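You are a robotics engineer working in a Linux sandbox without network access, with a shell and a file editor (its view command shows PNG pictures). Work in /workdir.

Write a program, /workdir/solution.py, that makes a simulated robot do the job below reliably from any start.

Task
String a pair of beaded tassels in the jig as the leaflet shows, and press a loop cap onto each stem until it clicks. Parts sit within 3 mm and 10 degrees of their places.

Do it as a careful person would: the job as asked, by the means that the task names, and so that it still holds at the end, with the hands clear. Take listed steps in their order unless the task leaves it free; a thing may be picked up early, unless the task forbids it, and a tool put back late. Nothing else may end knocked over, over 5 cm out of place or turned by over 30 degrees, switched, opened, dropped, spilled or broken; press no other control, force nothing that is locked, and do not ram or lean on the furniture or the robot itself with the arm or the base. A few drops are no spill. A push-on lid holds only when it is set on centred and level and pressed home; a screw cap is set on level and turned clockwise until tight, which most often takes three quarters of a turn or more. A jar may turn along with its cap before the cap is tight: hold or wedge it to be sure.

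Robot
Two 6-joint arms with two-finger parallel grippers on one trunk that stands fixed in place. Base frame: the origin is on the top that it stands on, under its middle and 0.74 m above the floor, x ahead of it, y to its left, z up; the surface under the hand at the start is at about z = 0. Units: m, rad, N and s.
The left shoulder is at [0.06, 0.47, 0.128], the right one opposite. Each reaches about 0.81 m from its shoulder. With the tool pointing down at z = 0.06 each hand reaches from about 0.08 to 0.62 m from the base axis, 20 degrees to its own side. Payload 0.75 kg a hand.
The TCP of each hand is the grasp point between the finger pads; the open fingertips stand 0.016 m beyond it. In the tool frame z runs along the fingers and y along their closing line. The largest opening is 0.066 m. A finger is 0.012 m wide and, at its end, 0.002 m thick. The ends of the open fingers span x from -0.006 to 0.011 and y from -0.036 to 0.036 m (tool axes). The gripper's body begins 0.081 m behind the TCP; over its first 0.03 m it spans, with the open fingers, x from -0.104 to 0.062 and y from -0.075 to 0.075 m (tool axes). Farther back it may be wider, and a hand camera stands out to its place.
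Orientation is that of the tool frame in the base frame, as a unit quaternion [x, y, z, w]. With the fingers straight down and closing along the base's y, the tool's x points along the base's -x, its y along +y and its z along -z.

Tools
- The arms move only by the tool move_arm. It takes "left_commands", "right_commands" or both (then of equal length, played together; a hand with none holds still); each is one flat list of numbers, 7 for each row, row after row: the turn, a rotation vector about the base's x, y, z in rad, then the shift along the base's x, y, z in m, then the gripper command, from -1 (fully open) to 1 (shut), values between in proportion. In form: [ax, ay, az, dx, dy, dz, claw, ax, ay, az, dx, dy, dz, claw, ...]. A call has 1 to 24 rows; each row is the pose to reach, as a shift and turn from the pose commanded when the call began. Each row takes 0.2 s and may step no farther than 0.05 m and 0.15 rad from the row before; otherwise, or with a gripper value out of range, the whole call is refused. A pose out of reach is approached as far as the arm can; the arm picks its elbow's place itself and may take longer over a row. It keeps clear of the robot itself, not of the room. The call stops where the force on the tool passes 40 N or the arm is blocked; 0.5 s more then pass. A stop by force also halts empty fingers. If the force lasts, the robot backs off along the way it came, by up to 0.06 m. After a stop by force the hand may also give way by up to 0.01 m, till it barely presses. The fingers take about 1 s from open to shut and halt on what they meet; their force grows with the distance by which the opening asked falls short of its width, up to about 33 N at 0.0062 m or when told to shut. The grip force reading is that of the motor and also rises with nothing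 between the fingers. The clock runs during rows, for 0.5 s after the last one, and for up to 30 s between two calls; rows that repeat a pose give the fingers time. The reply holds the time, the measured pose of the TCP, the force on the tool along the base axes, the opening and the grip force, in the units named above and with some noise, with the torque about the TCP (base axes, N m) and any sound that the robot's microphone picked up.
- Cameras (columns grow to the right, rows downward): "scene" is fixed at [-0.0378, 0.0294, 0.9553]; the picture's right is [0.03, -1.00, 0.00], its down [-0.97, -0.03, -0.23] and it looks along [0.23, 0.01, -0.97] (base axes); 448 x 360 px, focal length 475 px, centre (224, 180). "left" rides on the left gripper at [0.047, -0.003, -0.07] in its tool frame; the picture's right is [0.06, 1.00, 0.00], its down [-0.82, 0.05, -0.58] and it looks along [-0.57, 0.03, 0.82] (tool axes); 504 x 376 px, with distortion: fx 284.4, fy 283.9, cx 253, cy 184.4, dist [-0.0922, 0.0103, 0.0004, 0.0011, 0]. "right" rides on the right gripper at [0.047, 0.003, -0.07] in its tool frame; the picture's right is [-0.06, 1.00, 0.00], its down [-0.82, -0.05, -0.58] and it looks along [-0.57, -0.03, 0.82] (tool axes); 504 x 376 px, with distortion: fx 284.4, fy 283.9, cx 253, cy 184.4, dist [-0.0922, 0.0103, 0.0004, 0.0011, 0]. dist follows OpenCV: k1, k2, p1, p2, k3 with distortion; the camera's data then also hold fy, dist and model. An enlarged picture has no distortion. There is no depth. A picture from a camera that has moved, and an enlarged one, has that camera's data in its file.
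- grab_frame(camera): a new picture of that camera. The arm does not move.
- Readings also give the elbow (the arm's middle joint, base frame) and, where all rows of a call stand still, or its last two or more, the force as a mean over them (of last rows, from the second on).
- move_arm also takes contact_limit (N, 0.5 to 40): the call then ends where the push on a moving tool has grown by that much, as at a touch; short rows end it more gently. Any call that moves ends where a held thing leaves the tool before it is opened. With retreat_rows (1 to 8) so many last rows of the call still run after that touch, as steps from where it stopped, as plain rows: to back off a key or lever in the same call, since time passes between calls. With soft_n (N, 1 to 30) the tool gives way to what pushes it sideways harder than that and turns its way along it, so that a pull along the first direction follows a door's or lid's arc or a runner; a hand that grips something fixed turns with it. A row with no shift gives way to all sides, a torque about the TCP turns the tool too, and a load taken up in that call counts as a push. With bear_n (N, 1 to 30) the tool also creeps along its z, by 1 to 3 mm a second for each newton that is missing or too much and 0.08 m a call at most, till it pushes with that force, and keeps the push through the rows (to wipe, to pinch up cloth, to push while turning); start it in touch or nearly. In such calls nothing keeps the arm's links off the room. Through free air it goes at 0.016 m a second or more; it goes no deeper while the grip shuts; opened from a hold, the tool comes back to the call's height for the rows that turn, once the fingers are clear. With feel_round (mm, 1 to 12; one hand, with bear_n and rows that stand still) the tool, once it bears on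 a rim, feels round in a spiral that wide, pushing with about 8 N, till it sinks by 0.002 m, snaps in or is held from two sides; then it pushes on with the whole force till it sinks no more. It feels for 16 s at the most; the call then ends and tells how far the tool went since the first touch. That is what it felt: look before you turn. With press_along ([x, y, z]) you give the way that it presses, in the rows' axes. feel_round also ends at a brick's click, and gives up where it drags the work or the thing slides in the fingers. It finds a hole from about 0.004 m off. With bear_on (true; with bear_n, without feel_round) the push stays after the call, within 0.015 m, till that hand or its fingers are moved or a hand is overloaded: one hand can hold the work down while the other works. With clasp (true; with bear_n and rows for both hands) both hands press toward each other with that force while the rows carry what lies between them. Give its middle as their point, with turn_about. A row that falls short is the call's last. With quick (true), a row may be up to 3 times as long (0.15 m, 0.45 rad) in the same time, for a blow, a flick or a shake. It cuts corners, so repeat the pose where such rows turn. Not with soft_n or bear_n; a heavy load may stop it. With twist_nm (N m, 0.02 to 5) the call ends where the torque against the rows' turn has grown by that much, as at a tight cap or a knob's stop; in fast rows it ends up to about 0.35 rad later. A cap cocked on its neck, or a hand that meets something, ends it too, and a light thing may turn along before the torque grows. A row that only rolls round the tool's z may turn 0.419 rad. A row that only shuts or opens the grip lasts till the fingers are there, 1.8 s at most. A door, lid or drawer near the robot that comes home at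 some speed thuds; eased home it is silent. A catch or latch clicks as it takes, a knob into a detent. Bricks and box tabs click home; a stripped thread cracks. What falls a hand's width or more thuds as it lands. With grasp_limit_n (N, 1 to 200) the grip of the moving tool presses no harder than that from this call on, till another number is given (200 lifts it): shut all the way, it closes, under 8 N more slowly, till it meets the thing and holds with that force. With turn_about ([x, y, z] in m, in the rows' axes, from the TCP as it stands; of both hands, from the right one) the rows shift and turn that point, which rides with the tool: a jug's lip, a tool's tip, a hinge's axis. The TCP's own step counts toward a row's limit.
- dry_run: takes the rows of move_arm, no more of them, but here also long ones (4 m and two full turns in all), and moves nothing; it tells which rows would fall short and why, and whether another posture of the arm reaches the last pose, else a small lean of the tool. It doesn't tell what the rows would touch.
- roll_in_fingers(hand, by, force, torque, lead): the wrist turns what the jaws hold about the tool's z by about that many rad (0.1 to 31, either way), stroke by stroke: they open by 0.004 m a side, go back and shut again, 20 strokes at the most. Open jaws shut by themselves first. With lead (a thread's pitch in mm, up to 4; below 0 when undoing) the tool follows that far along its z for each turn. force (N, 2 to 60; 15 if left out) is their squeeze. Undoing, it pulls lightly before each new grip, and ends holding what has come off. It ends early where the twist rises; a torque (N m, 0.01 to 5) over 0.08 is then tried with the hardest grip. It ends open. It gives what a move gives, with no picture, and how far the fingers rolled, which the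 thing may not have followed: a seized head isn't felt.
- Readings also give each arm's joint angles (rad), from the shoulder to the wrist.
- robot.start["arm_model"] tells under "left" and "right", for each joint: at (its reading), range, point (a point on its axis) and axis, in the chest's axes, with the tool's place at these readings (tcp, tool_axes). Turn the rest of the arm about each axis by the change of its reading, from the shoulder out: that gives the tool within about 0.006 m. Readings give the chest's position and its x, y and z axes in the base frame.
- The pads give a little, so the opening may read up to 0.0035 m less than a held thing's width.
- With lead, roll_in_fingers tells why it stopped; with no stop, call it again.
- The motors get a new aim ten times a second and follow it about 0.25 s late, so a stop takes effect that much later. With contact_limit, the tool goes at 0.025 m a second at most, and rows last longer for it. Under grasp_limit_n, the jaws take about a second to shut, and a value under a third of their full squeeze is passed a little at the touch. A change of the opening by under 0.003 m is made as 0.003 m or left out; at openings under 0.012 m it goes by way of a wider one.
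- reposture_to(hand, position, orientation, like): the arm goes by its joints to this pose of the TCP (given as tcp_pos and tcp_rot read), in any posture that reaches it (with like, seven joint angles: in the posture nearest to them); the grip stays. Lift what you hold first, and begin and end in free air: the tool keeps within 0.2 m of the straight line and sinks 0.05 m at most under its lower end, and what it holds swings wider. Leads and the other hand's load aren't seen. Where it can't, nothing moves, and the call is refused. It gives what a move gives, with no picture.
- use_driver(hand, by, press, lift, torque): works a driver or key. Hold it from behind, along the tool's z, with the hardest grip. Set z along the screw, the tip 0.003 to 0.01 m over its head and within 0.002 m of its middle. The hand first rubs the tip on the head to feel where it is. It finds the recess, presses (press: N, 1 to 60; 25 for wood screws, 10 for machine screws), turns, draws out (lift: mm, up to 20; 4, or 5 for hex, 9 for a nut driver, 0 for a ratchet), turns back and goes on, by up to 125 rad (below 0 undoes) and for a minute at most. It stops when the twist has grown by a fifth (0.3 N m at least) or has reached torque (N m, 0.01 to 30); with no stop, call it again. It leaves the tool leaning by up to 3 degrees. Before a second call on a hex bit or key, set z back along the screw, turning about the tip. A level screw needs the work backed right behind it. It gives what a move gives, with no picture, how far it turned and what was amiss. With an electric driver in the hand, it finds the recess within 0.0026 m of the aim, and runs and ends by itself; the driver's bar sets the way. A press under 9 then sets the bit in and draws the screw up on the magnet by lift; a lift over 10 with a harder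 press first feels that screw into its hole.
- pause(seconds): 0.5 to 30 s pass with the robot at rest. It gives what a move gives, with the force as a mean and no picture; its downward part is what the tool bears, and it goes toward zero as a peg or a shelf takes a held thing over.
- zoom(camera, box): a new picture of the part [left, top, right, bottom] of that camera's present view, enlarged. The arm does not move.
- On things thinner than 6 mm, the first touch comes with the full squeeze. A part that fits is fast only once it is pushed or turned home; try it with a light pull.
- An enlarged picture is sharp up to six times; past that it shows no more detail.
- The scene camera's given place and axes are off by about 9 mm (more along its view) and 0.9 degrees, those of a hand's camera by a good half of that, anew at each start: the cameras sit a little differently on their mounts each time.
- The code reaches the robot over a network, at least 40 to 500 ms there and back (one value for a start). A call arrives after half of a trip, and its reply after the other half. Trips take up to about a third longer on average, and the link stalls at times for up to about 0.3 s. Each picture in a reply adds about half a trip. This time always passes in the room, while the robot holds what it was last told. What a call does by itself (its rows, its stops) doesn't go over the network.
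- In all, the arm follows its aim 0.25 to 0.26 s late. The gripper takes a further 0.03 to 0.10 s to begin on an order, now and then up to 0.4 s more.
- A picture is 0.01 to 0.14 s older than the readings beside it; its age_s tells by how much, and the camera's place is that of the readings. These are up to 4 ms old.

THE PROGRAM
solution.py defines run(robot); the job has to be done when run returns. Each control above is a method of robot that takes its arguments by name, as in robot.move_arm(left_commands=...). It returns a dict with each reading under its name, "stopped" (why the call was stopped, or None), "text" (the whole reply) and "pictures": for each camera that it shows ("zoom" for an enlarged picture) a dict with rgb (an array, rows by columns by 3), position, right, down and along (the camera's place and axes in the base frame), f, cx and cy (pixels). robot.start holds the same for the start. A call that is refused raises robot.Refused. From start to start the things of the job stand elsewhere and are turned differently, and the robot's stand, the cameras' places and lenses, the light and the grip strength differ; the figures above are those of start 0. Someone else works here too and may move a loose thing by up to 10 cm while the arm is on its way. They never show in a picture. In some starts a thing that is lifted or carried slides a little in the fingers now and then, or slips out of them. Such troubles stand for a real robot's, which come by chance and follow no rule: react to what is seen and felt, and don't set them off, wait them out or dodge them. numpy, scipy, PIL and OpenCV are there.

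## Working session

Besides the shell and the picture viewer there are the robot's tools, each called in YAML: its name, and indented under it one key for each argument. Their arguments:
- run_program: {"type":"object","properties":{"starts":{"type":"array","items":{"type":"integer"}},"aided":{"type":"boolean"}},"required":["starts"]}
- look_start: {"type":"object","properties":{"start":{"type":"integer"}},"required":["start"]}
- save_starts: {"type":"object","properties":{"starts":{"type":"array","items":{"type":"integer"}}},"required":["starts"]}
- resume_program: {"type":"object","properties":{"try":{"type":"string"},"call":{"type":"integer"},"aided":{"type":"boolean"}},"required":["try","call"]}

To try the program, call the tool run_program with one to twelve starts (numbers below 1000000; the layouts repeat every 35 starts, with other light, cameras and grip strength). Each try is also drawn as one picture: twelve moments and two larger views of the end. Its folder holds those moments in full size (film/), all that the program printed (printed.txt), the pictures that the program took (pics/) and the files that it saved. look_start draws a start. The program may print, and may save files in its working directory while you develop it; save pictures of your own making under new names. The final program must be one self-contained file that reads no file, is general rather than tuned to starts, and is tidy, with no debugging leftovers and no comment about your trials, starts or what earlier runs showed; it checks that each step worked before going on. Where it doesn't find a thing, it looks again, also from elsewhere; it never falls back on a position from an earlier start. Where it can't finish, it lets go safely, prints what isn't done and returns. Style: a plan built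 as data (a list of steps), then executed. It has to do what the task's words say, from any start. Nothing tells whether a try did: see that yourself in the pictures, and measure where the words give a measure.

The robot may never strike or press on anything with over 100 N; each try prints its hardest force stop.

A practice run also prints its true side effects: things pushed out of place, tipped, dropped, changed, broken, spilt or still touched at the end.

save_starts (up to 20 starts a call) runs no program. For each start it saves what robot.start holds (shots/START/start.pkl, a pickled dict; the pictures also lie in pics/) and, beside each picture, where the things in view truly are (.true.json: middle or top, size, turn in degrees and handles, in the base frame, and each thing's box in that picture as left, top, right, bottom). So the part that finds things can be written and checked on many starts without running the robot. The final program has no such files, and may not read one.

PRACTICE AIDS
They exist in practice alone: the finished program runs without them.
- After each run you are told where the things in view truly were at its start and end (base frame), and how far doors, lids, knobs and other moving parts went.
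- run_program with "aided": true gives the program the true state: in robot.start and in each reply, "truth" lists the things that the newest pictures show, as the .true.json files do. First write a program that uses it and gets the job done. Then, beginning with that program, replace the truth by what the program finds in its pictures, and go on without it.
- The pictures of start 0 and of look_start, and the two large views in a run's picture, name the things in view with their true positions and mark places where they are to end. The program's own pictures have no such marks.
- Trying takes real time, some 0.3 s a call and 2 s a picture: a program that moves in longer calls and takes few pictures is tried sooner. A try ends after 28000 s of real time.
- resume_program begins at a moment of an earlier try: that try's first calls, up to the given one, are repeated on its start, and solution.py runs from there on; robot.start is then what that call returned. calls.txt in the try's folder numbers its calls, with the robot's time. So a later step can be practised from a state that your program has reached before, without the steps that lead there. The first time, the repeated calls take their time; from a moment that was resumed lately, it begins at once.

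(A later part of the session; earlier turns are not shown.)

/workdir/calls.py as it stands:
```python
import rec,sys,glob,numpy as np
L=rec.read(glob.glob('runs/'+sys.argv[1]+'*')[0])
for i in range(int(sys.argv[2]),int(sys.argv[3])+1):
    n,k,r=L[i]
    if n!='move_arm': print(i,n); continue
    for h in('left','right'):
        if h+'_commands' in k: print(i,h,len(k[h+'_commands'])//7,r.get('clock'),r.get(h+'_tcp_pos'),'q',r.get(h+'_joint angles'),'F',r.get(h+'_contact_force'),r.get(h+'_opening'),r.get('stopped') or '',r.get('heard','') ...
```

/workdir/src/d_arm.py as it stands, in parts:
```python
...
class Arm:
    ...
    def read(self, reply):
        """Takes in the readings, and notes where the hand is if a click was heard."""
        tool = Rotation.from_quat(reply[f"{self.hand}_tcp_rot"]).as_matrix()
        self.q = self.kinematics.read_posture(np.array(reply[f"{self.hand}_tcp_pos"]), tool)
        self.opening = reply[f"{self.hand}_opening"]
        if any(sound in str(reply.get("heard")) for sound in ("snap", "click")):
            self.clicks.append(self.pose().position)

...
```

run_program:
  starts: [6,50,51,58,60,61,62,66]
  aided: true

```text
start 6: the program ran to its end; ended at 698 s after 483 calls; force stops 0; side effects: none; picture: runs/021_start6/film.png
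truly, at the start (base frame, m): tassel jig middle [0.266, 0.025, 0.021], turned -163.0 degrees; pink tassel middle [0.309, 0.311, 0.09], turned 90.0 degrees; brass bell cap middle [0.253, 0.311, 0.016], turned 90.0 degrees; pink silk ball middle [0.309, 0.255, 0.02], turned 90.0 degrees; stone spacer middle [0.123, 0.278, 0.005], turned 158.0 degrees; green drum bead middle [0.192, 0.354, 0.01], turned 178.0 degrees; stone spacer middle [0.333, 0.217, 0.013], turned -16.0 degrees; pearl bead middle [0.248, 0.264, 0.015], turned -150.0 degrees; pink tassel middle [0.309, -0.231, 0.09], turned 90.0 degrees; brass bell cap middle [0.175, -0.244, 0.016], turned -164.0 degrees; pink silk ball middle [0.197, -0.175, 0.02], turned 90.0 degrees; stone spacer middle [0.209, -0.083, 0.009], turned 4.0 degrees; green drum bead middle [0.309, -0.175, 0.019], turned 90.0 degrees; stone spacer middle [0.334, -0.087, 0.009], turned -99.0 degrees; pearl bead middle [0.142, -0.114, 0.007], turned 6.0 degrees; brass loop cap middle [0.21, 0.235, 0.015], turned 103.0 degrees
truly, at the end (base frame, m): tassel jig middle [0.266, 0.025, 0.021], turned -163.0 degrees; pink tassel middle [0.314, 0.04, 0.096], turned 81.0 degrees; brass bell cap middle [0.313, 0.04, 0.084], turned 75.0 degrees; pink silk ball middle [0.313, 0.039, 0.103], turned 80.0 degrees; stone spacer middle [0.314, 0.04, 0.15], turned 157.0 degrees; green drum bead middle [0.313, 0.039, 0.135], turned 104.0 degrees; stone spacer middle [0.313, 0.039, 0.119], turned -2.0 degrees; pearl bead middle [0.314, 0.04, 0.162], turned -166.0 degrees; pink tassel middle [0.218, 0.009, 0.096], turned 104.0 degrees; brass bell cap middle [0.218, 0.009, 0.084], turned -149.0 degrees; pink silk ball middle [0.218, 0.009, 0.103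], turned 52.0 degrees; stone spacer middle [0.218, 0.009, 0.119], turned 177.0 degrees; green drum bead middle [0.218, 0.009, 0.135], turned 105.0 degrees; stone spacer middle [0.218, 0.009, 0.15], turned -83.0 degrees; pearl bead middle [0.218, 0.009, 0.162], turned -39.0 degrees; brass loop cap middle [0.314, 0.04, 0.182], turned 17.0 degrees
Both tassels are strung and both caps have clicked.

start 50: the program ran to its end; ended at 842 s after 565 calls; force stops 0; side effects: none; picture: runs/021_start50/film.png
truly, at the start (base frame, m): tassel jig middle [0.249, 0.102, 0.021], turned 38.0 degrees; pink tassel middle [0.359, 0.361, 0.09], turned 90.0 degrees; brass bell cap middle [0.283, 0.36, 0.016], turned -98.0 degrees; pink silk ball middle [0.373, 0.314, 0.02], turned 42.0 degrees; stone spacer middle [0.294, 0.321, 0.013], turned -177.0 degrees; green drum bead middle [0.26, 0.288, 0.019], turned -105.0 degrees; stone spacer middle [0.393, 0.243, 0.008], turned 97.0 degrees; pearl bead middle [0.171, 0.353, 0.007], turned 176.0 degrees; pink tassel middle [0.36, -0.183, 0.09], turned 90.0 degrees; brass bell cap middle [0.291, -0.216, 0.013], turned 122.0 degrees; pink silk ball middle [0.248, -0.127, 0.02], turned 90.0 degrees; stone spacer middle [0.249, -0.071, 0.013], turned 90.0 degrees; green drum bead middle [0.42, -0.075, 0.011], turned -63.0 degrees; stone spacer middle [0.347, -0.057, 0.013], turned 114.0 degrees; pearl bead middle [0.227, -0.227, 0.008], turned 147.0 degrees; brass loop cap middle [0.202, 0.371, 0.007], turned 138.0 degrees
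truly, at the end (base frame, m): tassel jig middle [0.249, 0.102, 0.021], turned 38.0 degrees; pink tassel middle [0.289, 0.133, 0.096], turned 64.0 degrees; brass bell cap middle [0.289, 0.133, 0.084], turned -130.0 degrees; pink silk ball middle [0.289, 0.133, 0.103], turned -30.0 degrees; stone spacer middle [0.289, 0.133, 0.119], turned 152.0 degrees; green drum bead middle [0.289, 0.133, 0.135], turned -120.0 degrees; stone spacer middle [0.289, 0.133, 0.15], turned 72.0 degrees; pearl bead middle [0.288, 0.132, 0.162], turned 160.0 degrees; pink tassel middle [0.21, 0.071, 0.096], turned 152.0 degrees; brass bell cap middle [0.21, 0.071, 0.084], turned -90.0 degrees; pink silk ball middle [0.21, 0.07, 0.103], turned -29.0 degrees; stone spacer middle [0.21, 0.07, 0.119], turned -42.0 degrees; green drum bead middle [0.21, 0.071, 0.135], turned -19.0 degrees; stone spacer middle [0.21, 0.07, 0.15], turned 147.0 degrees; pearl bead middle [0.21, 0.071, 0.162], turned 151.0 degrees; brass loop cap middle [0.289, 0.133, 0.182], turned -142.0 degrees
Trouble on the left stem: a move was halted (left hand out of reach, approached as far as the arm can: row 1 (row 1: the arm would meet the robot's body; short by 0.006 m and 0.017 rad)).
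Both tassels are strung and both caps have clicked.

start 51: the program ran to its end; ended at 892 s after 508 calls; force stops 0; side effects: none; picture: runs/021_start51/film.png
truly, at the start (base frame, m): tassel jig middle [0.321, -0.06, 0.021], turned 179.0 degrees; pink tassel middle [0.359, 0.261, 0.09], turned 90.0 degrees; brass bell cap middle [0.303, 0.261, 0.016], turned 90.0 degrees; pink silk ball middle [0.197, 0.328, 0.012], turned 76.0 degrees; stone spacer middle [0.247, 0.205, 0.013], turned 90.0 degrees; green drum bead middle [0.266, 0.278, 0.019], turned 81.0 degrees; stone spacer middle [0.359, 0.149, 0.013], turned 90.0 degrees; pink tassel middle [0.359, -0.281, 0.09], turned 90.0 degrees; brass bell cap middle [0.303, -0.281, 0.016], turned 90.0 degrees; pink silk ball middle [0.233, -0.223, 0.02], turned 87.0 degrees; stone spacer middle [0.309, -0.21, 0.013], turned -175.0 degrees; green drum bead middle [0.375, -0.188, 0.019], turned 8.0 degrees; stone spacer middle [0.388, -0.133, 0.005], turned 125.0 degrees; pearl bead middle [0.247, -0.281, 0.015], turned 90.0 degrees; brass loop cap middle [0.233, 0.115, 0.01], turned -108.0 degrees; brass loop cap middle [0.229, -0.111, 0.007], turned -79.0 degrees
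truly, at the end (base frame, m): tassel jig middle [0.321, -0.06, 0.021], turned 179.0 degrees; pink tassel middle [0.271, -0.058, 0.096], turned 141.0 degrees; brass bell cap middle [0.27, -0.059, 0.084], turned 121.0 degrees; pink silk ball middle [0.271, -0.058, 0.104], turned 109.0 degrees; stone spacer middle [0.271, -0.059, 0.12], turned 117.0 degrees; green drum bead middle [0.255, 0.481, 0.011], turned 21.0 degrees; stone spacer middle [0.359, 0.15, 0.013], turned 91.0 degrees; pearl bead middle [0.136, 0.23, 0.007], turned 115.0 degrees; pink tassel middle [0.371, -0.061, 0.096], turned 122.0 degrees; brass bell cap middle [0.372, -0.061, 0.084], turned 96.0 degrees; pink silk ball middle [0.371, -0.061, 0.104], turned 133.0 degrees; stone spacer middle [0.372, -0.061, 0.12], turned -178.0 degrees; green drum bead middle [0.271, -0.059, 0.135], turned 37.0 degrees; stone spacer middle [0.388, -0.133, 0.005], turned 125.0 degrees; pearl bead middle [0.247, -0.281, 0.015], turned 90.0 degrees; brass loop cap middle [0.233, 0.115, 0.01], turned -106.0 degrees
Trouble on the left stem: there is no way to string the tassel as it is held.
Trouble on the left stem: a move was halted (left hand out of reach, approached as far as the arm can: row 10 (row 10: the arm is stretched; short by 0.011 m and 0.035 rad)).
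Trouble on the right stem: a move was halted (left hand out of reach, approached as far as the arm can: row 16 (row 16: the arm would meet the robot's body; short by 0.01 m and 0.07 rad)).
Trouble on the right stem: a move was halted (left hand out of reach, approached as far as the arm can: row 1 (row 1: the arm would meet the robot's body; short by 0.007 m and 0.017 rad)).
Trouble on the right stem: a move was halted (left hand out of reach, approached as far as the arm can: row 17 (row 17: the arm would meet the robot's body; short by 0.005 m and 0.105 rad)).
Trouble on the right stem: a move was halted (left hand out of reach, approached as far as the arm can: row 3 (row 3: the arm would meet the robot's body; short by 0.004 m and 0.017 rad)).
Trouble on the right stem: no drum bead could be found and taken.
GUARD

start 58: the program ran to its end; ended at 783 s after 555 calls; force stops 0; side effects: none; picture: runs/021_start58/film.png
truly, at the start (base frame, m): tassel jig middle [0.248, 0.037, 0.021], turned 146.0 degrees; pink tassel middle [0.309, 0.311, 0.09], turned 90.0 degrees; brass bell cap middle [0.253, 0.311, 0.016], turned 90.0 degrees; pink silk ball middle [0.309, 0.255, 0.02], turned 90.0 degrees; green drum bead middle [0.206, 0.249, 0.019], turned 79.0 degrees; stone spacer middle [0.335, 0.187, 0.013], turned 15.0 degrees; pearl bead middle [0.175, 0.288, 0.015], turned 123.0 degrees; pink tassel middle [0.309, -0.231, 0.09], turned 90.0 degrees; brass bell cap middle [0.253, -0.25, 0.016], turned -74.0 degrees; pink silk ball middle [0.197, -0.175, 0.02], turned 90.0 degrees; stone spacer middle [0.204, -0.098, 0.013], turned 141.0 degrees; green drum bead middle [0.318, -0.13, 0.019], turned 44.0 degrees; stone spacer middle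 [0.321, -0.087, 0.009], turned -146.0 degrees; pearl bead middle [0.33, -0.178, 0.015], turned 126.0 degrees; brass loop cap middle [0.185, 0.162, 0.01], turned -90.0 degrees; brass loop cap middle [0.242, -0.156, 0.015], turned 179.0 degrees
truly, at the end (base frame, m): tassel jig middle [0.248, 0.037, 0.021], turned 146.0 degrees; pink tassel middle [0.207, 0.065, 0.096], turned 62.0 degrees; brass bell cap middle [0.207, 0.064, 0.084], turned 62.0 degrees; pink silk ball middle [0.207, 0.065, 0.103], turned 69.0 degrees; stone spacer middle [0.207, 0.064, 0.15], turned -123.0 degrees; green drum bead middle [0.207, 0.064, 0.135], turned 42.0 degrees; stone spacer middle [0.207, 0.064, 0.119], turned -19.0 degrees; pearl bead middle [0.207, 0.064, 0.162], turned 107.0 degrees; pink tassel middle [0.289, 0.009, 0.096], turned -162.0 degrees; brass loop cap middle [0.207, 0.065, 0.183], turned 147.0 degrees; pink scarf middle [0.345, 0.508, 0.018], its own corners [[0.384, 0.483, 0.001], [0.445, 0.59, 0.001], [0.25, 0.601, 0.001], [0.216, 0.441, 0.001]], 37% lying open; yellow t-shirt middle [0.322, -0.444, 0.009], its own corners (two of the hem, then the upper outer ends) [[0.388, -0.323, 0.002], [0.381, -0.325, 0.016], [0.459, -0.425, 0.009], [0.468, -0.435, 0.01]], the middle of its top edge [0.226, -0.347, 0.023], 32% lying open; bead board middle [0.251, 0.257, 0.008], turned -89.0 degrees; blue silk ball middle [0.252, 0.201, 0.02], turned 91.0 degrees; bead board middle [0.253, -0.176, 0.008], turned -90.0 degrees; red drum bead middle [0.252, -0.12, 0.019], turned 90.0 degrees
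Both tassels are strung and both caps have clicked.

start 60: the program ran to its end; ended at 811 s after 565 calls; force stops 0; side effects: none; picture: runs/021_start60/film.png
truly, at the start (base frame, m): tassel jig middle [0.258, -0.007, 0.021], turned 50.0 degrees; pink tassel middle [0.309, 0.261, 0.09], turned 90.0 degrees; brass bell cap middle [0.235, 0.199, 0.016], turned 86.0 degrees; pink silk ball middle [0.335, 0.211, 0.02], turned 50.0 degrees; stone spacer middle [0.16, 0.212, 0.009], turned -92.0 degrees; green drum bead middle [0.228, 0.263, 0.019], turned 17.0 degrees; stone spacer middle [0.317, 0.137, 0.013], turned -4.0 degrees; pearl bead middle [0.11, 0.229, 0.007], turned 23.0 degrees; pink tassel middle [0.309, -0.281, 0.09], turned 90.0 degrees; brass bell cap middle [0.162, -0.181, 0.012], turned -93.0 degrees; pink silk ball middle [0.176, -0.127, 0.012], turned -170.0 degrees; stone spacer middle [0.256, -0.215, 0.013], turned 133.0 degrees; green drum bead middle [0.261, -0.289, 0.019], turned -26.0 degrees; stone spacer middle [0.329, -0.152, 0.013], turned -130.0 degrees; pearl bead middle [0.206, -0.303, 0.015], turned -48.0 degrees; brass loop cap middle [0.163, 0.131, 0.01], turned -172.0 degrees
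truly, at the end (base frame, m): tassel jig middle [0.258, -0.007, 0.021], turned 50.0 degrees; pink tassel middle [0.29, 0.031, 0.096], turned 87.0 degrees; brass bell cap middle [0.29, 0.031, 0.084], turned 71.0 degrees; pink silk ball middle [0.29, 0.031, 0.103], turned 36.0 degrees; stone spacer middle [0.291, 0.032, 0.15], turned -139.0 degrees; green drum bead middle [0.29, 0.031, 0.135], turned -16.0 degrees; stone spacer middle [0.29, 0.032, 0.119], turned 7.0 degrees; pearl bead middle [0.29, 0.032, 0.162], turned 34.0 degrees; pink tassel middle [0.227, -0.046, 0.096], turned 148.0 degrees; brass bell cap middle [0.227, -0.045, 0.084], turned -150.0 degrees; pink silk ball middle [0.227, -0.046, 0.103], turned 175.0 degrees; stone spacer middle [0.227, -0.045, 0.119], turned 143.0 degrees; green drum bead middle [0.227, -0.045, 0.135], turned -1.0 degrees; stone spacer middle [0.227, -0.046, 0.15], turned -145.0 degrees; pearl bead middle [0.227, -0.045, 0.162], turned -37.0 degrees; brass loop cap middle [0.29, 0.031, 0.182], turned 50.0 degrees
Both tassels are strung and both caps have clicked.

start 61: the program ran to its end; ended at 930 s after 552 calls; force stops 0; side effects: none; picture: runs/021_start61/film.png
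truly, at the start (base frame, m): tassel jig middle [0.25, 0.014, 0.021], turned -36.0 degrees; pink tassel middle [0.309, 0.261, 0.09], turned 90.0 degrees; brass bell cap middle [0.281, 0.203, 0.016], turned 150.0 degrees; pink silk ball middle [0.378, 0.211, 0.012], turned 65.0 degrees; stone spacer middle [0.199, 0.218, 0.013], turned 14.0 degrees; green drum bead middle [0.211, 0.274, 0.019], turned 108.0 degrees; pearl bead middle [0.162, 0.241, 0.007], turned -171.0 degrees; pink tassel middle [0.309, -0.281, 0.09], turned 90.0 degrees; brass bell cap middle [0.265, -0.316, 0.013], turned 23.0 degrees; pink silk ball middle [0.22, -0.229, 0.02], turned 0.0 degrees; stone spacer middle [0.197, -0.169, 0.013], turned 90.0 degrees; green drum bead middle [0.309, -0.225, 0.019], turned 90.0 degrees; stone spacer middle [0.309, -0.169, 0.013], turned 90.0 degrees; pearl bead middle [0.141, -0.209, 0.007], turned 20.0 degrees; brass loop cap middle [0.236, -0.266, 0.015], turned 48.0 degrees; red drum bead middle [0.253, -0.169, 0.019], turned 90.0 degrees
truly, at the end (base frame, m): tassel jig middle [0.25, 0.014, 0.021], turned -36.0 degrees; pink tassel middle [0.209, 0.043, 0.096], turned 56.0 degrees; brass bell cap middle [0.209, 0.042, 0.084], turned 125.0 degrees; pink silk ball middle [0.209, 0.042, 0.103], turned 21.0 degrees; stone spacer middle [0.209, 0.042, 0.15], turned -21.0 degrees; green drum bead middle [0.209, 0.043, 0.135], turned 81.0 degrees; stone spacer middle [0.209, 0.043, 0.119], turned 153.0 degrees; pearl bead middle [0.209, 0.042, 0.162], turned 170.0 degrees; pink tassel middle [0.291, -0.015, 0.096], turned 135.0 degrees; brass bell cap middle [0.29, -0.015, 0.084], turned 128.0 degrees; pink silk ball middle [0.291, -0.015, 0.103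], turned 38.0 degrees; stone spacer middle [0.291, -0.015, 0.15], turned 103.0 degrees; green drum bead middle [0.291, -0.015, 0.135], turned 132.0 degrees; stone spacer middle [0.291, -0.015, 0.119], turned 123.0 degrees; pearl bead middle [0.291, -0.014, 0.162], turned 21.0 degrees; brass loop cap middle [0.209, 0.043, 0.183], turned 145.0 degrees
Trouble on the right stem: a move was halted (right hand out of reach, approached as far as the arm can: row 8 (row 8: the arm is stretched; short by 0.006 m and 0.017 rad)).
Both tassels are strung and both caps have clicked.

start 62: the program ran to its end; ended at 938 s after 586 calls; force stops 0; side effects: none; picture: runs/021_start62/film.png
truly, at the start (base frame, m): tassel jig middle [0.206, 0.099, 0.021], turned -1.0 degrees; pink tassel middle [0.309, 0.311, 0.09], turned 90.0 degrees; brass bell cap middle [0.262, 0.295, 0.016], turned -156.0 degrees; pink silk ball middle [0.309, 0.255, 0.02], turned 90.0 degrees; stone spacer middle [0.145, 0.299, 0.005], turned -67.0 degrees; green drum bead middle [0.254, 0.354, 0.01], turned 170.0 degrees; stone spacer middle [0.341, 0.202, 0.009], turned 165.0 degrees; pearl bead middle [0.091, 0.301, 0.007], turned -165.0 degrees; pink tassel middle [0.308, -0.225, 0.09], turned 91.0 degrees; brass bell cap middle [0.252, -0.226, 0.016], turned 91.0 degrees; pink silk ball middle [0.194, -0.171, 0.02], turned 91.0 degrees; stone spacer middle [0.193, -0.115, 0.013], turned 91.0 degrees; green drum bead middle [0.306, -0.169, 0.019], turned 91.0 degrees; stone spacer middle [0.325, -0.121, 0.013], turned -54.0 degrees; pearl bead middle [0.208, -0.276, 0.008], turned -30.0 degrees; brass loop cap middle [0.166, 0.189, 0.011], turned 179.0 degrees
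truly, at the end (base frame, m): tassel jig middle [0.206, 0.099, 0.021], turned -1.0 degrees; pink tassel middle [0.256, 0.099, 0.096], turned 60.0 degrees; brass bell cap middle [0.256, 0.098, 0.084], turned -165.0 degrees; pink silk ball middle [0.256, 0.099, 0.103], turned 71.0 degrees; stone spacer middle [0.256, 0.099, 0.119], turned -71.0 degrees; green drum bead middle [0.256, 0.099, 0.135], turned -132.0 degrees; stone spacer middle [0.256, 0.099, 0.15], turned 134.0 degrees; pearl bead middle [0.256, 0.099, 0.162], turned -152.0 degrees; pink tassel middle [0.156, 0.1, 0.096], turned -141.0 degrees; brass bell cap middle [0.156, 0.1, 0.084], turned 13.0 degrees; pink silk ball middle [0.156, 0.099, 0.103], turned -104.0 degrees; stone spacer middle [0.156, 0.099, 0.15], turned -78.0 degrees; green drum bead middle [0.156, 0.099, 0.135], turned -136.0 degrees; stone spacer middle [0.156, 0.1, 0.119], turned -148.0 degrees; pearl bead middle [0.156, 0.099, 0.162], turned 30.0 degrees; brass loop cap middle [0.256, 0.099, 0.182], turned 179.0 degrees
Trouble on the right stem: there is no clear way.
Trouble on the right stem: a move was halted (right hand out of reach, approached as far as the arm can: row 7 (row 7: the arm is stretched; short by 0.009 m and 0.122 rad)).
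Trouble on the right stem: a move was halted (right hand out of reach, approached as far as the arm can: row 22 (row 22: the arm is stretched; short by 0.003 m and 0.035 rad)).
Both tassels are strung and both caps have clicked.

start 66: the program ran to its end; ended at 868 s after 546 calls; force stops 0; side effects: none; picture: runs/021_start66/film.png
truly, at the start (base frame, m): tassel jig middle [0.191, 0.058, 0.021], turned 59.0 degrees; pink tassel middle [0.309, 0.311, 0.09], turned 90.0 degrees; brass bell cap middle [0.253, 0.311, 0.016], turned 90.0 degrees; pink silk ball middle [0.309, 0.255, 0.02], turned 90.0 degrees; green drum bead middle [0.197, 0.311, 0.019], turned 90.0 degrees; stone spacer middle [0.341, 0.194, 0.009], turned 141.0 degrees; pearl bead middle [0.253, 0.255, 0.015], turned 90.0 degrees; pink tassel middle [0.309, -0.231, 0.09], turned 90.0 degrees; brass bell cap middle [0.236, -0.266, 0.013], turned 80.0 degrees; pink silk ball middle [0.189, -0.078, 0.012], turned -81.0 degrees; stone spacer middle [0.176, -0.186, 0.013], turned 174.0 degrees; green drum bead middle [0.304, -0.166, 0.019], turned 65.0 degrees; stone spacer middle [0.307, -0.087, 0.009], turned -37.0 degrees; pearl bead middle [0.179, -0.277, 0.008], turned 42.0 degrees; brass loop cap middle [0.176, 0.213, 0.015], turned 94.0 degrees; brass loop cap middle [0.228, -0.077, 0.007], turned 84.0 degrees
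truly, at the end (base frame, m): tassel jig middle [0.191, 0.058, 0.021], turned 59.0 degrees; pink tassel middle [0.217, 0.101, 0.096], turned 57.0 degrees; brass bell cap middle [0.217, 0.101, 0.084], turned 54.0 degrees; pink silk ball middle [0.216, 0.101, 0.103], turned 72.0 degrees; stone spacer middle [0.216, 0.101, 0.15], turned -36.0 degrees; green drum bead middle [0.217, 0.1, 0.135], turned 72.0 degrees; stone spacer middle [0.216, 0.101, 0.119], turned 108.0 degrees; pearl bead middle [0.216, 0.101, 0.162], turned 74.0 degrees; pink tassel middle [0.166, 0.015, 0.096], turned 112.0 degrees; brass bell cap middle [0.166, 0.014, 0.084], turned 73.0 degrees; pink silk ball middle [0.166, 0.015, 0.103], turned 29.0 degrees; stone spacer middle [0.166, 0.015, 0.119], turned 145.0 degrees; green drum bead middle [0.166, 0.015, 0.135], turned 37.0 degrees; stone spacer middle [0.166, 0.015, 0.15], turned 25.0 degrees; pearl bead middle [0.165, 0.015, 0.162], turned 90.0 degrees; brass loop cap middle [0.217, 0.101, 0.182], turned 60.0 degrees
Both tassels are strung and both caps have clicked.
```

```bash
cd /workdir; cat > rep.py <<'P'
"""brief report of a run's dev log: only the steps that were not plain"""
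import sys,glob,re
for d in sorted(glob.glob(f'/workdir/runs/{sys.argv[1]}*')):
    L=open(d+'/dev.txt').read().splitlines(); print('=====',d[14:],L[-1][:22])
    idx=[i for i,l in enumerate(L) if '] STEP' in l]+[len(L)]
    for a,b in zip(idx,idx[1:]):
        s=L[a:b]; c=lambda t:sum(('] '+t) in l for l in s)
        odd=['STOCK']*c('stock')+['PUT']*c('put down')+[l.split('] ',1)[1][8:70] for l in s if 'TROUBLE' in l or 'GUARD' in l]
        if odd or c('examine')>4 or c('shut')>1 or c('target')>5 or c('hover')>1: print(' ',s[0].split('] ')[1][5:28].ljust(24),f'ex{c("examine")} sh{c("shut")} tg{c("target")} hv{c("hover")}',*odd)
P
python3 rep.py 021 | cut -c1-250
```

```text
===== 021_start50 [564 838s 1476r] targe
  16 set the loop cap on   ex5 sh1 tg5 hv1 STOCK a move was halted (left hand out of reach, approached as far a
===== 021_start51 [508 892s 1402r] GUARD
  0 set the tassel in pla  ex2 sh2 tg3 hv1 PUT there is no way to string the tassel as it is held
  7 set the stone spacer   ex1 sh1 tg6 hv2
  8 set the drum bead in   ex4 sh2 tg3 hv1 a move was halted (left hand out of reach, approached as far a
  9 set the drum bead in   ex14 sh0 tg0 hv0 STOCK STOCK STOCK PUT a move was halted (left hand out of reach, approached as far a a move was halted (left hand out of reach, approached as far a a move was halted (left hand out of reach, approached as f
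===== 021_start58 [554 779s 1420r] targe
  1 set the tassel in pla  ex1 sh1 tg7 hv3
  8 set the drum bead in   ex1 sh1 tg9 hv4
===== 021_start6 [482 694s 1276r] targe
===== 021_start60 [564 807s 1516r] targe
  8 set the drum bead in   ex1 sh1 tg9 hv4
  11 set the stone spacer  ex1 sh1 tg5 hv2
  15 turn the loop and pr  ex0 sh2 tg5 hv2
===== 021_start61 [551 926s 1572r] targe
  4 set the silk ball in   ex1 sh1 tg5 hv2
  9 set the drum bead in   ex3 sh2 tg5 hv2 PUT a move was halted (right hand out of reach, approached as far 
===== 021_start62 [585 934s 1621r] targe
  5 set the silk ball in   ex2 sh2 tg4 hv1 PUT there is no clear way
  9 set the drum bead in   ex3 sh2 tg3 hv1 PUT a move was halted (right hand out of reach, approached as far 
  10 set the stone spacer  ex6 sh2 tg3 hv1 PUT a move was halted (right hand out of reach, approached as far 
  11 set the stone spacer  ex3 sh1 tg7 hv3
===== 021_start66 [545 865s 1621r] targe
  2 set the bell cap in p  ex5 sh2 tg3 hv1 STOCK
```

View /workdir/runs/021_start51/film.png

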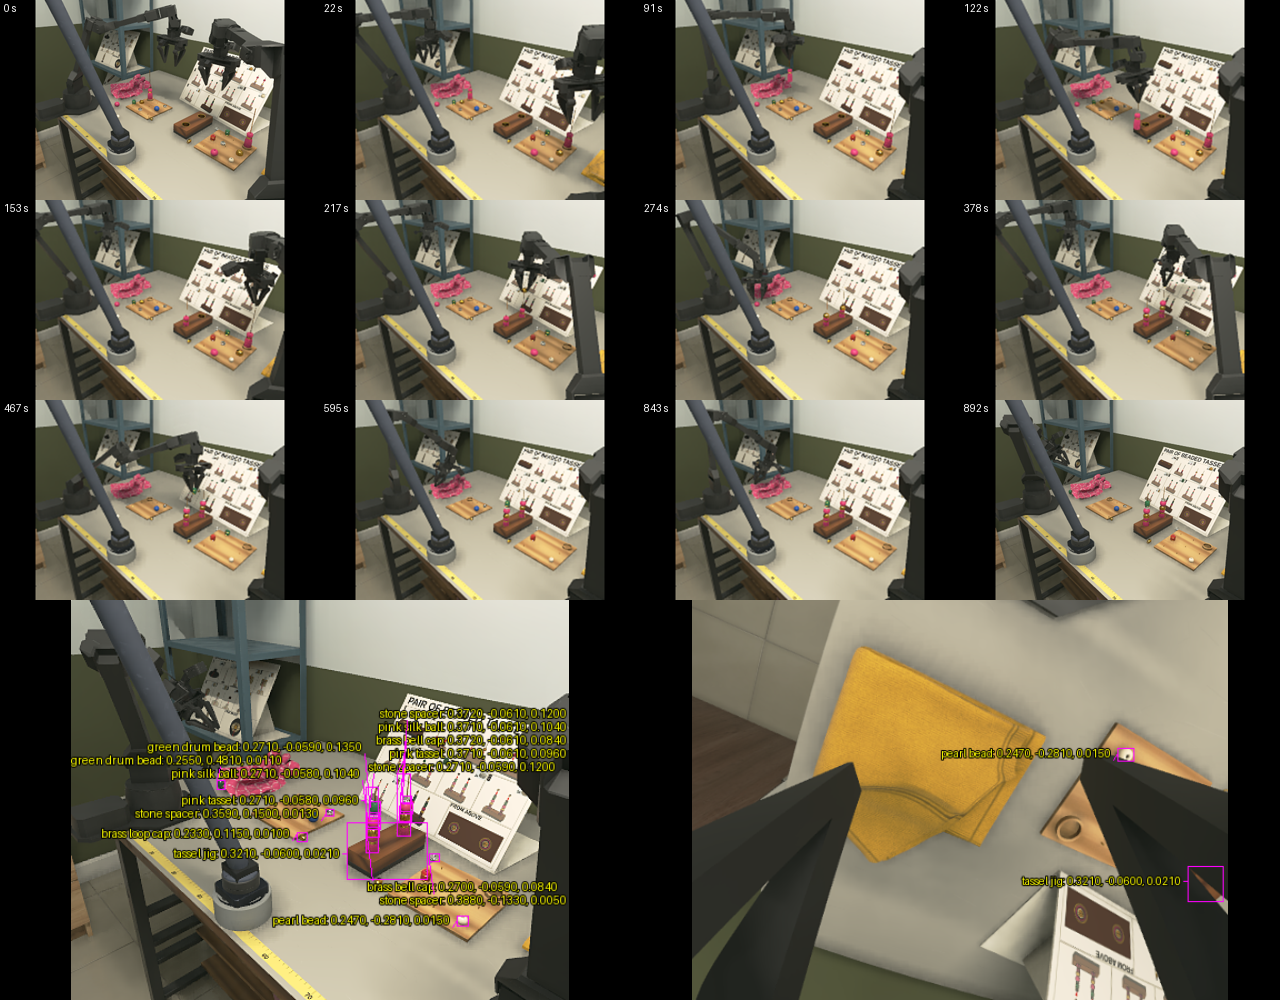

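```bash
cd /workdir && cat > seg.sh <<'P'
# seg.sh RUN step [grep -v pattern]
sed -n "/\] STEP $2 /,/\] STEP $(($2+1)) /p" $(ls -d /workdir/runs/$1* | head -1)/dev.txt | grep -v "${3:-zzzz}" | sed 's/ [0-9]*s [0-9]*r\]/]/; s/  */ /g; s/\[ /[/g' | cut -c1-${4:-170}
P
sh seg.sh 021_start51 0 | head -12; sh seg.sh 021_start51 8; sh seg.sh 021_start51 9 | head -14
```

```text
[40] STEP 0 set the tassel in place 0
[40] pick tassel [364.3 261.9 37.4] known False left direct True cost 1.2
[42] examine tassel #1 0.50 at [365. 261.6 37.9] moved [0.7 -0.3 0.5] tilt 0 [('pink', -2, -2, 52, 0)] {'tasse': 28, 'silk ': 28} 1 pink
[42] pick tassel [365. 261.6 37.9] known True left direct True cost 1.3
[44] grasp miss [-0.2 0.8 0.3] cost 1.3 jaws 21 tilt 10 pitch 10 spot [-11.1 0. 93.7]
[45] shut opening 1.0 force 32.9 
[47] held tassel #2 0.24 at [-7.3 -0.2 92.8] moved [3.1 -1.9 0.3] turned 4 pitch 6 roll 1 
[47] TROUBLE there is no way to string the tassel as it is held
[54] put down tassel [419.5 300.4 34.7]
[54] pick tassel [419.5 300.4 34.7] known False left direct True cost 1.2
[57] examine tassel #3 0.50 at [417.4 298.1 30. ] moved [-2.1 -2.3 -4.7] tilt 1 [('pink', -2, -1, 52, 0)] {'tasse': 32} 1 pink
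[57] pick tassel [417.4 298.1 30. ] known True left direct True cost 1.5
[284] STEP 8 set the drum bead in place 0
[284] pick drum bead [271.7 279.4 16.2] known False left direct True cost 2.0
[286] examine drum bead #73 0.83 at [270. 279. 17.8] moved [-1.7 -0.4 1.6] tilt 0 [('drum', -2, -2, 1, 0)] {'drum ': 80} 1 green
[286] pick drum bead [270. 279. 17.8] known True left direct True cost 1.6
[288] examine drum bead #74 0.81 at [270. 278.9 18. ] moved [-0. -0.1 0.2] tilt 0 [('drum', -2, -2, 1, 0)] {'drum ': 79} 2 green
[288] pick drum bead [270. 278.9 18. ] known True left direct True cost 1.3
[292] grasp miss [-0.3 1.3 0.4] cost 1.3 jaws 32 tilt 15 pitch 15 spot [4. 0. 10.5]
[293] shut opening 18.9 force 25.2 
[295] held drum bead #75 0.75 at [5.7 0.1 10.9] moved [0.5 0.3 -0.1] turned 0 pitch 15 roll 0 
[296] TROUBLE a move was halted (left hand out of reach, approached as far as the arm can: row 10 (row 10: the arm is stretched; short by 0.011 m and 0.035 rad))
[302] pick drum bead [380.1 -189.6 14.1] known False right direct True cost 5.7
[305] examine drum bead #76 0.73 at [378.7 -190.8 17.2] moved [-1.4 -1.2 3.1] tilt 1 [('drum', 1, 2, 2, 0)] {'drum ': 75} 1 green
[305] pick drum bead [378.7 -190.8 17.2] known True right direct True cost 1.0
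[307] examine drum bead #77 0.74 at [378.8 -190.8 17.5] moved [0.1 0.1 0.3] tilt 0 [('drum', 0, 2, 2, 0)] {'drum ': 72} 2 green
[307] pick drum bead [378.8 -190.8 17.5] known True right direct True cost 0.9
[310] grasp miss [0.7 0.3 0.4] cost 0.9 jaws 32 tilt 0 pitch 0 spot [4. 0. 10.5]
[311] shut opening 18.6 force 24.8 
[313] held drum bead #78 0.60 at [3.8 -0.7 11.6] moved [0. 1.1 -0.2] turned 1 pitch 0 roll 2 
[315] target rod #79 0.59 at [275.3 -59.1 178.2] moved [1. -2.2 -0. ] tilt 0 brass
[317] target rod #80 0.71 at [275.6 -59.7 178.2] moved [1.3 -2.8 0. ] tilt 0 brass
[317] crossing [275.5 -59.6 177.7] [0.4]
[319] held drum bead #81 0.65 at [3.6 -0.3 11.7] moved [-0.1 0.4 0.1] turned 1 pitch 1 roll 0 
[322] hover miss [0.4 -0.4 -0.9] F [1.1, 3.9, 3.6] op 18.2 
[323] down miss [-1.6 0.5 -0.4] F [7.4, 12.6, 2.2] op 18.2 
[324] held drum bead #82 0.64 at [3.8 -0.1 11.6] moved [0.2 0.1 -0.1] turned 1 pitch 0 roll -0 
[325] down miss [-1.2 0.9 1.2] F [6.6, 12.6, 3.8] op 18.2 
[326] down miss [-1. 0. 0.4] F [-0.3, 1.0, 4.0] op 18.2 
[327] held drum bead #83 0.63 at [3.9 -0.1 11.5] moved [0.1 0. -0.1] turned 0 pitch 0 roll -0 
[330] target drum bead #84 0.71 at [275.8 -60.5 134. ] moved [0.2 -0.9 -0.3] tilt 0 green
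[330] done [('silk', 0, -1, 104, 180), ('stone', 0, -2, 120, 0), ('drum', 0, -2, 135, 0)]
[330] STEP 9 set the drum bead in place 1
[330] STEP 9 set the drum bead in place 1
[370] stock jig [325.3 -61.1 39.8] yaw 178 off [4.3 -1.1 0. ] spare(308,150)1.0 stone(364,151)0.9 pearl(250,-283)0.8 spare(308,-174)0.8 stone(391,-135)0.8 stone(142,232)0
[370] pick drum bead [262.1 482.1 7.5] known False right direct False cost inf
[372] examine drum bead #85 0.79 at [260.7 481.9 9.4] moved [-1.4 -0.2 1.9] tilt 1 [('drum', -1, -2, 2, 0)] {'drum ': 78} 1 green
[372] pick drum bead [260.7 481.9 9.4] known True left direct True cost 33.2
[373] TROUBLE a move was halted (left hand out of reach, approached as far as the arm can: row 16 (row 16: the arm would meet the robot's body; short by 0.01 m and 0.07 r
[383] put down drum bead [200.2 339.9 13.8]
[383] pick drum bead [200.2 339.9 13.8] known False left direct True cost 5.5
[385] examine drum bead #86 0.02 at [190.2 342.5 10.9] moved [-10.1 2.6 -2.9] tilt 1 [] {'drum ': -30} 1 plain
[426] stock jig [325.2 -60.9 39.4] yaw 178 off [4.2 -0.9 0. ] spare(308,150)1.0 stone(364,150)1.0 pearl(250,-283)0.9 spare(310,-169)0.9 stone(391,-135)0.9 loop (237,-112)
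[426] pick drum bead [262.1 480.9 7.5] known False right direct False cost inf
[428] examine drum bead #87 0.82 at [260.7 482. 9.3] moved [-1.4 1.2 1.8] tilt 1 [('drum', -1, -2, 2, 0)] {'drum ': 77} 1 green
[428] pick drum bead [260.7 482. 9.3] known True left direct True cost 32.1
[430] examine drum bead #88 0.80 at [261.7 482.2 9.9] moved [1. 0.2 0.6] tilt 0 [('drum', -3, -2, 1, 0)] {'drum ': 79} 2 green
```

```bash
cd /workdir && python3 calls.py 021_start51 292 303 | cut -c1-170; python3 - <<'P'
import rec,glob,numpy as np
for d in sorted(glob.glob('runs/021*')):
    L=rec.read(d)
    for i,(n,k,r) in enumerate(L):
        if 'out of reach' in r.get('text',''):
            l=[l for l in r['text'].split('\n') if 'out of reach' in l][0]; h=l.split()[0]
            print(d[9:],i,len(k[h+'_commands'])//7,l[l.index('(row'):][:90],r[h+'_tcp_pos'],r[h+'_joint angles'])
print(L[0][2]['arm_model']['left']['range'])
P
```

```text
292 left 3 460.9 [0.2704, 0.2848, 0.029] q [0.548, 0.063, 0.0, 2.25, 0.298, 0.97, 1.08] F [-4.2, 1.6, 0.8] 0.032    | clock: 460.9
293 left 1 462.2 [0.2716, 0.2845, 0.0288] q [0.545, 0.066, 0.0, 2.246, 0.302, 0.972, 1.073] F [-6.5, 4.5, -0.3] 0.0189    | clock: 462.2
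294 left 4 463.7 [0.276, 0.2816, 0.0618] q [0.543, 0.0, 0.0, 2.19, 0.288, 1.08, 1.11] F [0.9, 0.7, -6.4] 0.0189    | clock: 463.7
295 zoom
296 left 11 467.2 [0.3394, -0.027, 0.1711] q [0.993, 0.946, 0.0, 0.244, 0.195, 1.883, 2.473] F [-3.3, 5.1, -0.4] 0.0189    | clock: 467.2
297 left 1 468.0 [0.3396, -0.027, 0.1714] q [0.993, 0.949, 0.0, 0.234, 0.195, 1.887, 2.473] F [-3.8, 3.7, 1.0] 0.0189    | clock: 468.0
298 left 4 469.2 [0.3355, -0.0207, 0.1925] q [0.993, 0.918, 0.0, 0.22, 0.199, 1.922, 2.482] F [-1.4, 1.4, -0.5] 0.0189    | clock: 469.2
299 left 1 470.1 [0.3355, -0.0211, 0.1949] q [0.993, 0.918, 0.0, 0.213, 0.199, 1.922, 2.484] F [-1.1, 1.5, -0.2] 0.0189    | clock: 470.1
300 left 4 471.1 [0.3334, -0.0161, 0.1973] q [0.993, 0.911, 0.0, 0.216, 0.197, 1.946, 2.487] F [2.6, -3.9, -3.5] 0.0189    | clock: 471.1
301 left 1 472.0 [0.3333, -0.016, 0.1974] q [0.993, 0.911, 0.0, 0.218, 0.197, 1.946, 2.487] F [2.5, -4.5, -3.8] 0.0189    | clock: 472.0
302 left 4 473.3 [0.3274, -0.0077, 0.2189] q [0.995, 0.866, 0.0, 0.229, 0.197, 1.976, 2.491] F [3.2, -5.6, -3.5] 0.0189    | clock: 473.3
303 left 16 478.0 [0.2659, 0.4821, 0.3032] q [-0.103, -0.304, 0.0, 1.663, 0.052, 2.058, -0.545] F [7.1, 0.5, 3.1] 0.0189    | clock: 478.0
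start50 518 3 (row 1: the arm would meet the robot's body; short by 0.006 m and 0.017 rad) [0.1985, 0.3745, 0.0486] [1.393, -0.01, 0.0, 2.588, -0.67, 1.295, 2.67]
start51 296 11 (row 10: the arm is stretched; short by 0.011 m and 0.035 rad) [0.3394, -0.027, 0.1711] [0.993, 0.946, 0.0, 0.244, 0.195, 1.883, 2.473]
start51 298 4 (row 2: the arm is stretched; short by 0.007 m and 0.0 rad) [0.3355, -0.0207, 0.1925] [0.993, 0.918, 0.0, 0.22, 0.199, 1.922, 2.482]
start51 300 4 (row 2: the arm is stretched; short by 0.007 m and 0.0 rad) [0.3334, -0.0161, 0.1973] [0.993, 0.911, 0.0, 0.216, 0.197, 1.946, 2.487]
start51 302 4 (row 3: the arm is stretched; short by 0.005 m and 0.0 rad) [0.3274, -0.0077, 0.2189] [0.995, 0.866, 0.0, 0.229, 0.197, 1.976, 2.491]
start51 373 17 (row 16: the arm would meet the robot's body; short by 0.01 m and 0.07 rad) [0.2431, 0.48, 0.069] [-0.902, -0.096, 0.0, 2.62, 0.791, 1.325, -2.354]
start51 433 6 (row 1: the arm would meet the robot's body; short by 0.007 m and 0.017 rad) [0.2536, 0.4869, 0.0385] [-0.812, -0.223, 0.0, 2.742, 0.887, 0.984, 0.852]
start51 499 24 (row 17: the arm would meet the robot's body; short by 0.005 m and 0.105 rad) [0.2196, 0.5262, 0.0243] [-0.709, -0.387, 0.0, 2.751, 0.44, 0.799, -0.48]
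start51 505 5 (row 3: the arm would meet the robot's body; short by 0.004 m and 0.017 rad) [0.2527, 0.4823, 0.0505] [-0.923, -0.159, 0.0, 2.74, 0.942, 1.129, -2.487]
start61 310 11 (row 8: the arm is stretched; short by 0.006 m and 0.017 rad) [0.3151, -0.0, 0.2291] [1.147, 0.833, 0.0, 0.255, -0.218, 2.014, -2.098]
start62 312 12 (row 7: the arm is stretched; short by 0.009 m and 0.122 rad) [0.2515, 0.0778, 0.1619] [1.199, 0.941, 0.0, 0.279, 0.106, 1.815, 1.859]
start62 314 5 (row 2: the arm is stretched; short by 0.01 m and 0.017 rad) [0.2489, 0.075, 0.176] [1.201, 0.942, 0.0, 0.229, 0.108, 1.855, 1.871]
start62 359 24 (row 22: the arm is stretched; short by 0.003 m and 0.035 rad) [0.2056, 0.0806, 0.1773] [1.267, 0.902, 0.0, 0.302, 0.138, 1.85, 2.005]
start62 361 5 (row 2: the arm is stretched; short by 0.008 m and 0.017 rad) [0.2051, 0.0793, 0.1879] [1.265, 0.923, 0.0, 0.223, 0.145, 1.897, 2.012]
[[-3.05433, 3.05433], [-1.81514, 1.22173], [0.0, 0.0], [0.03491, 3.10669], [-3.05433, 3.05433], [-1.8326, 2.19911], [-3.05433, 3.05433]]
```

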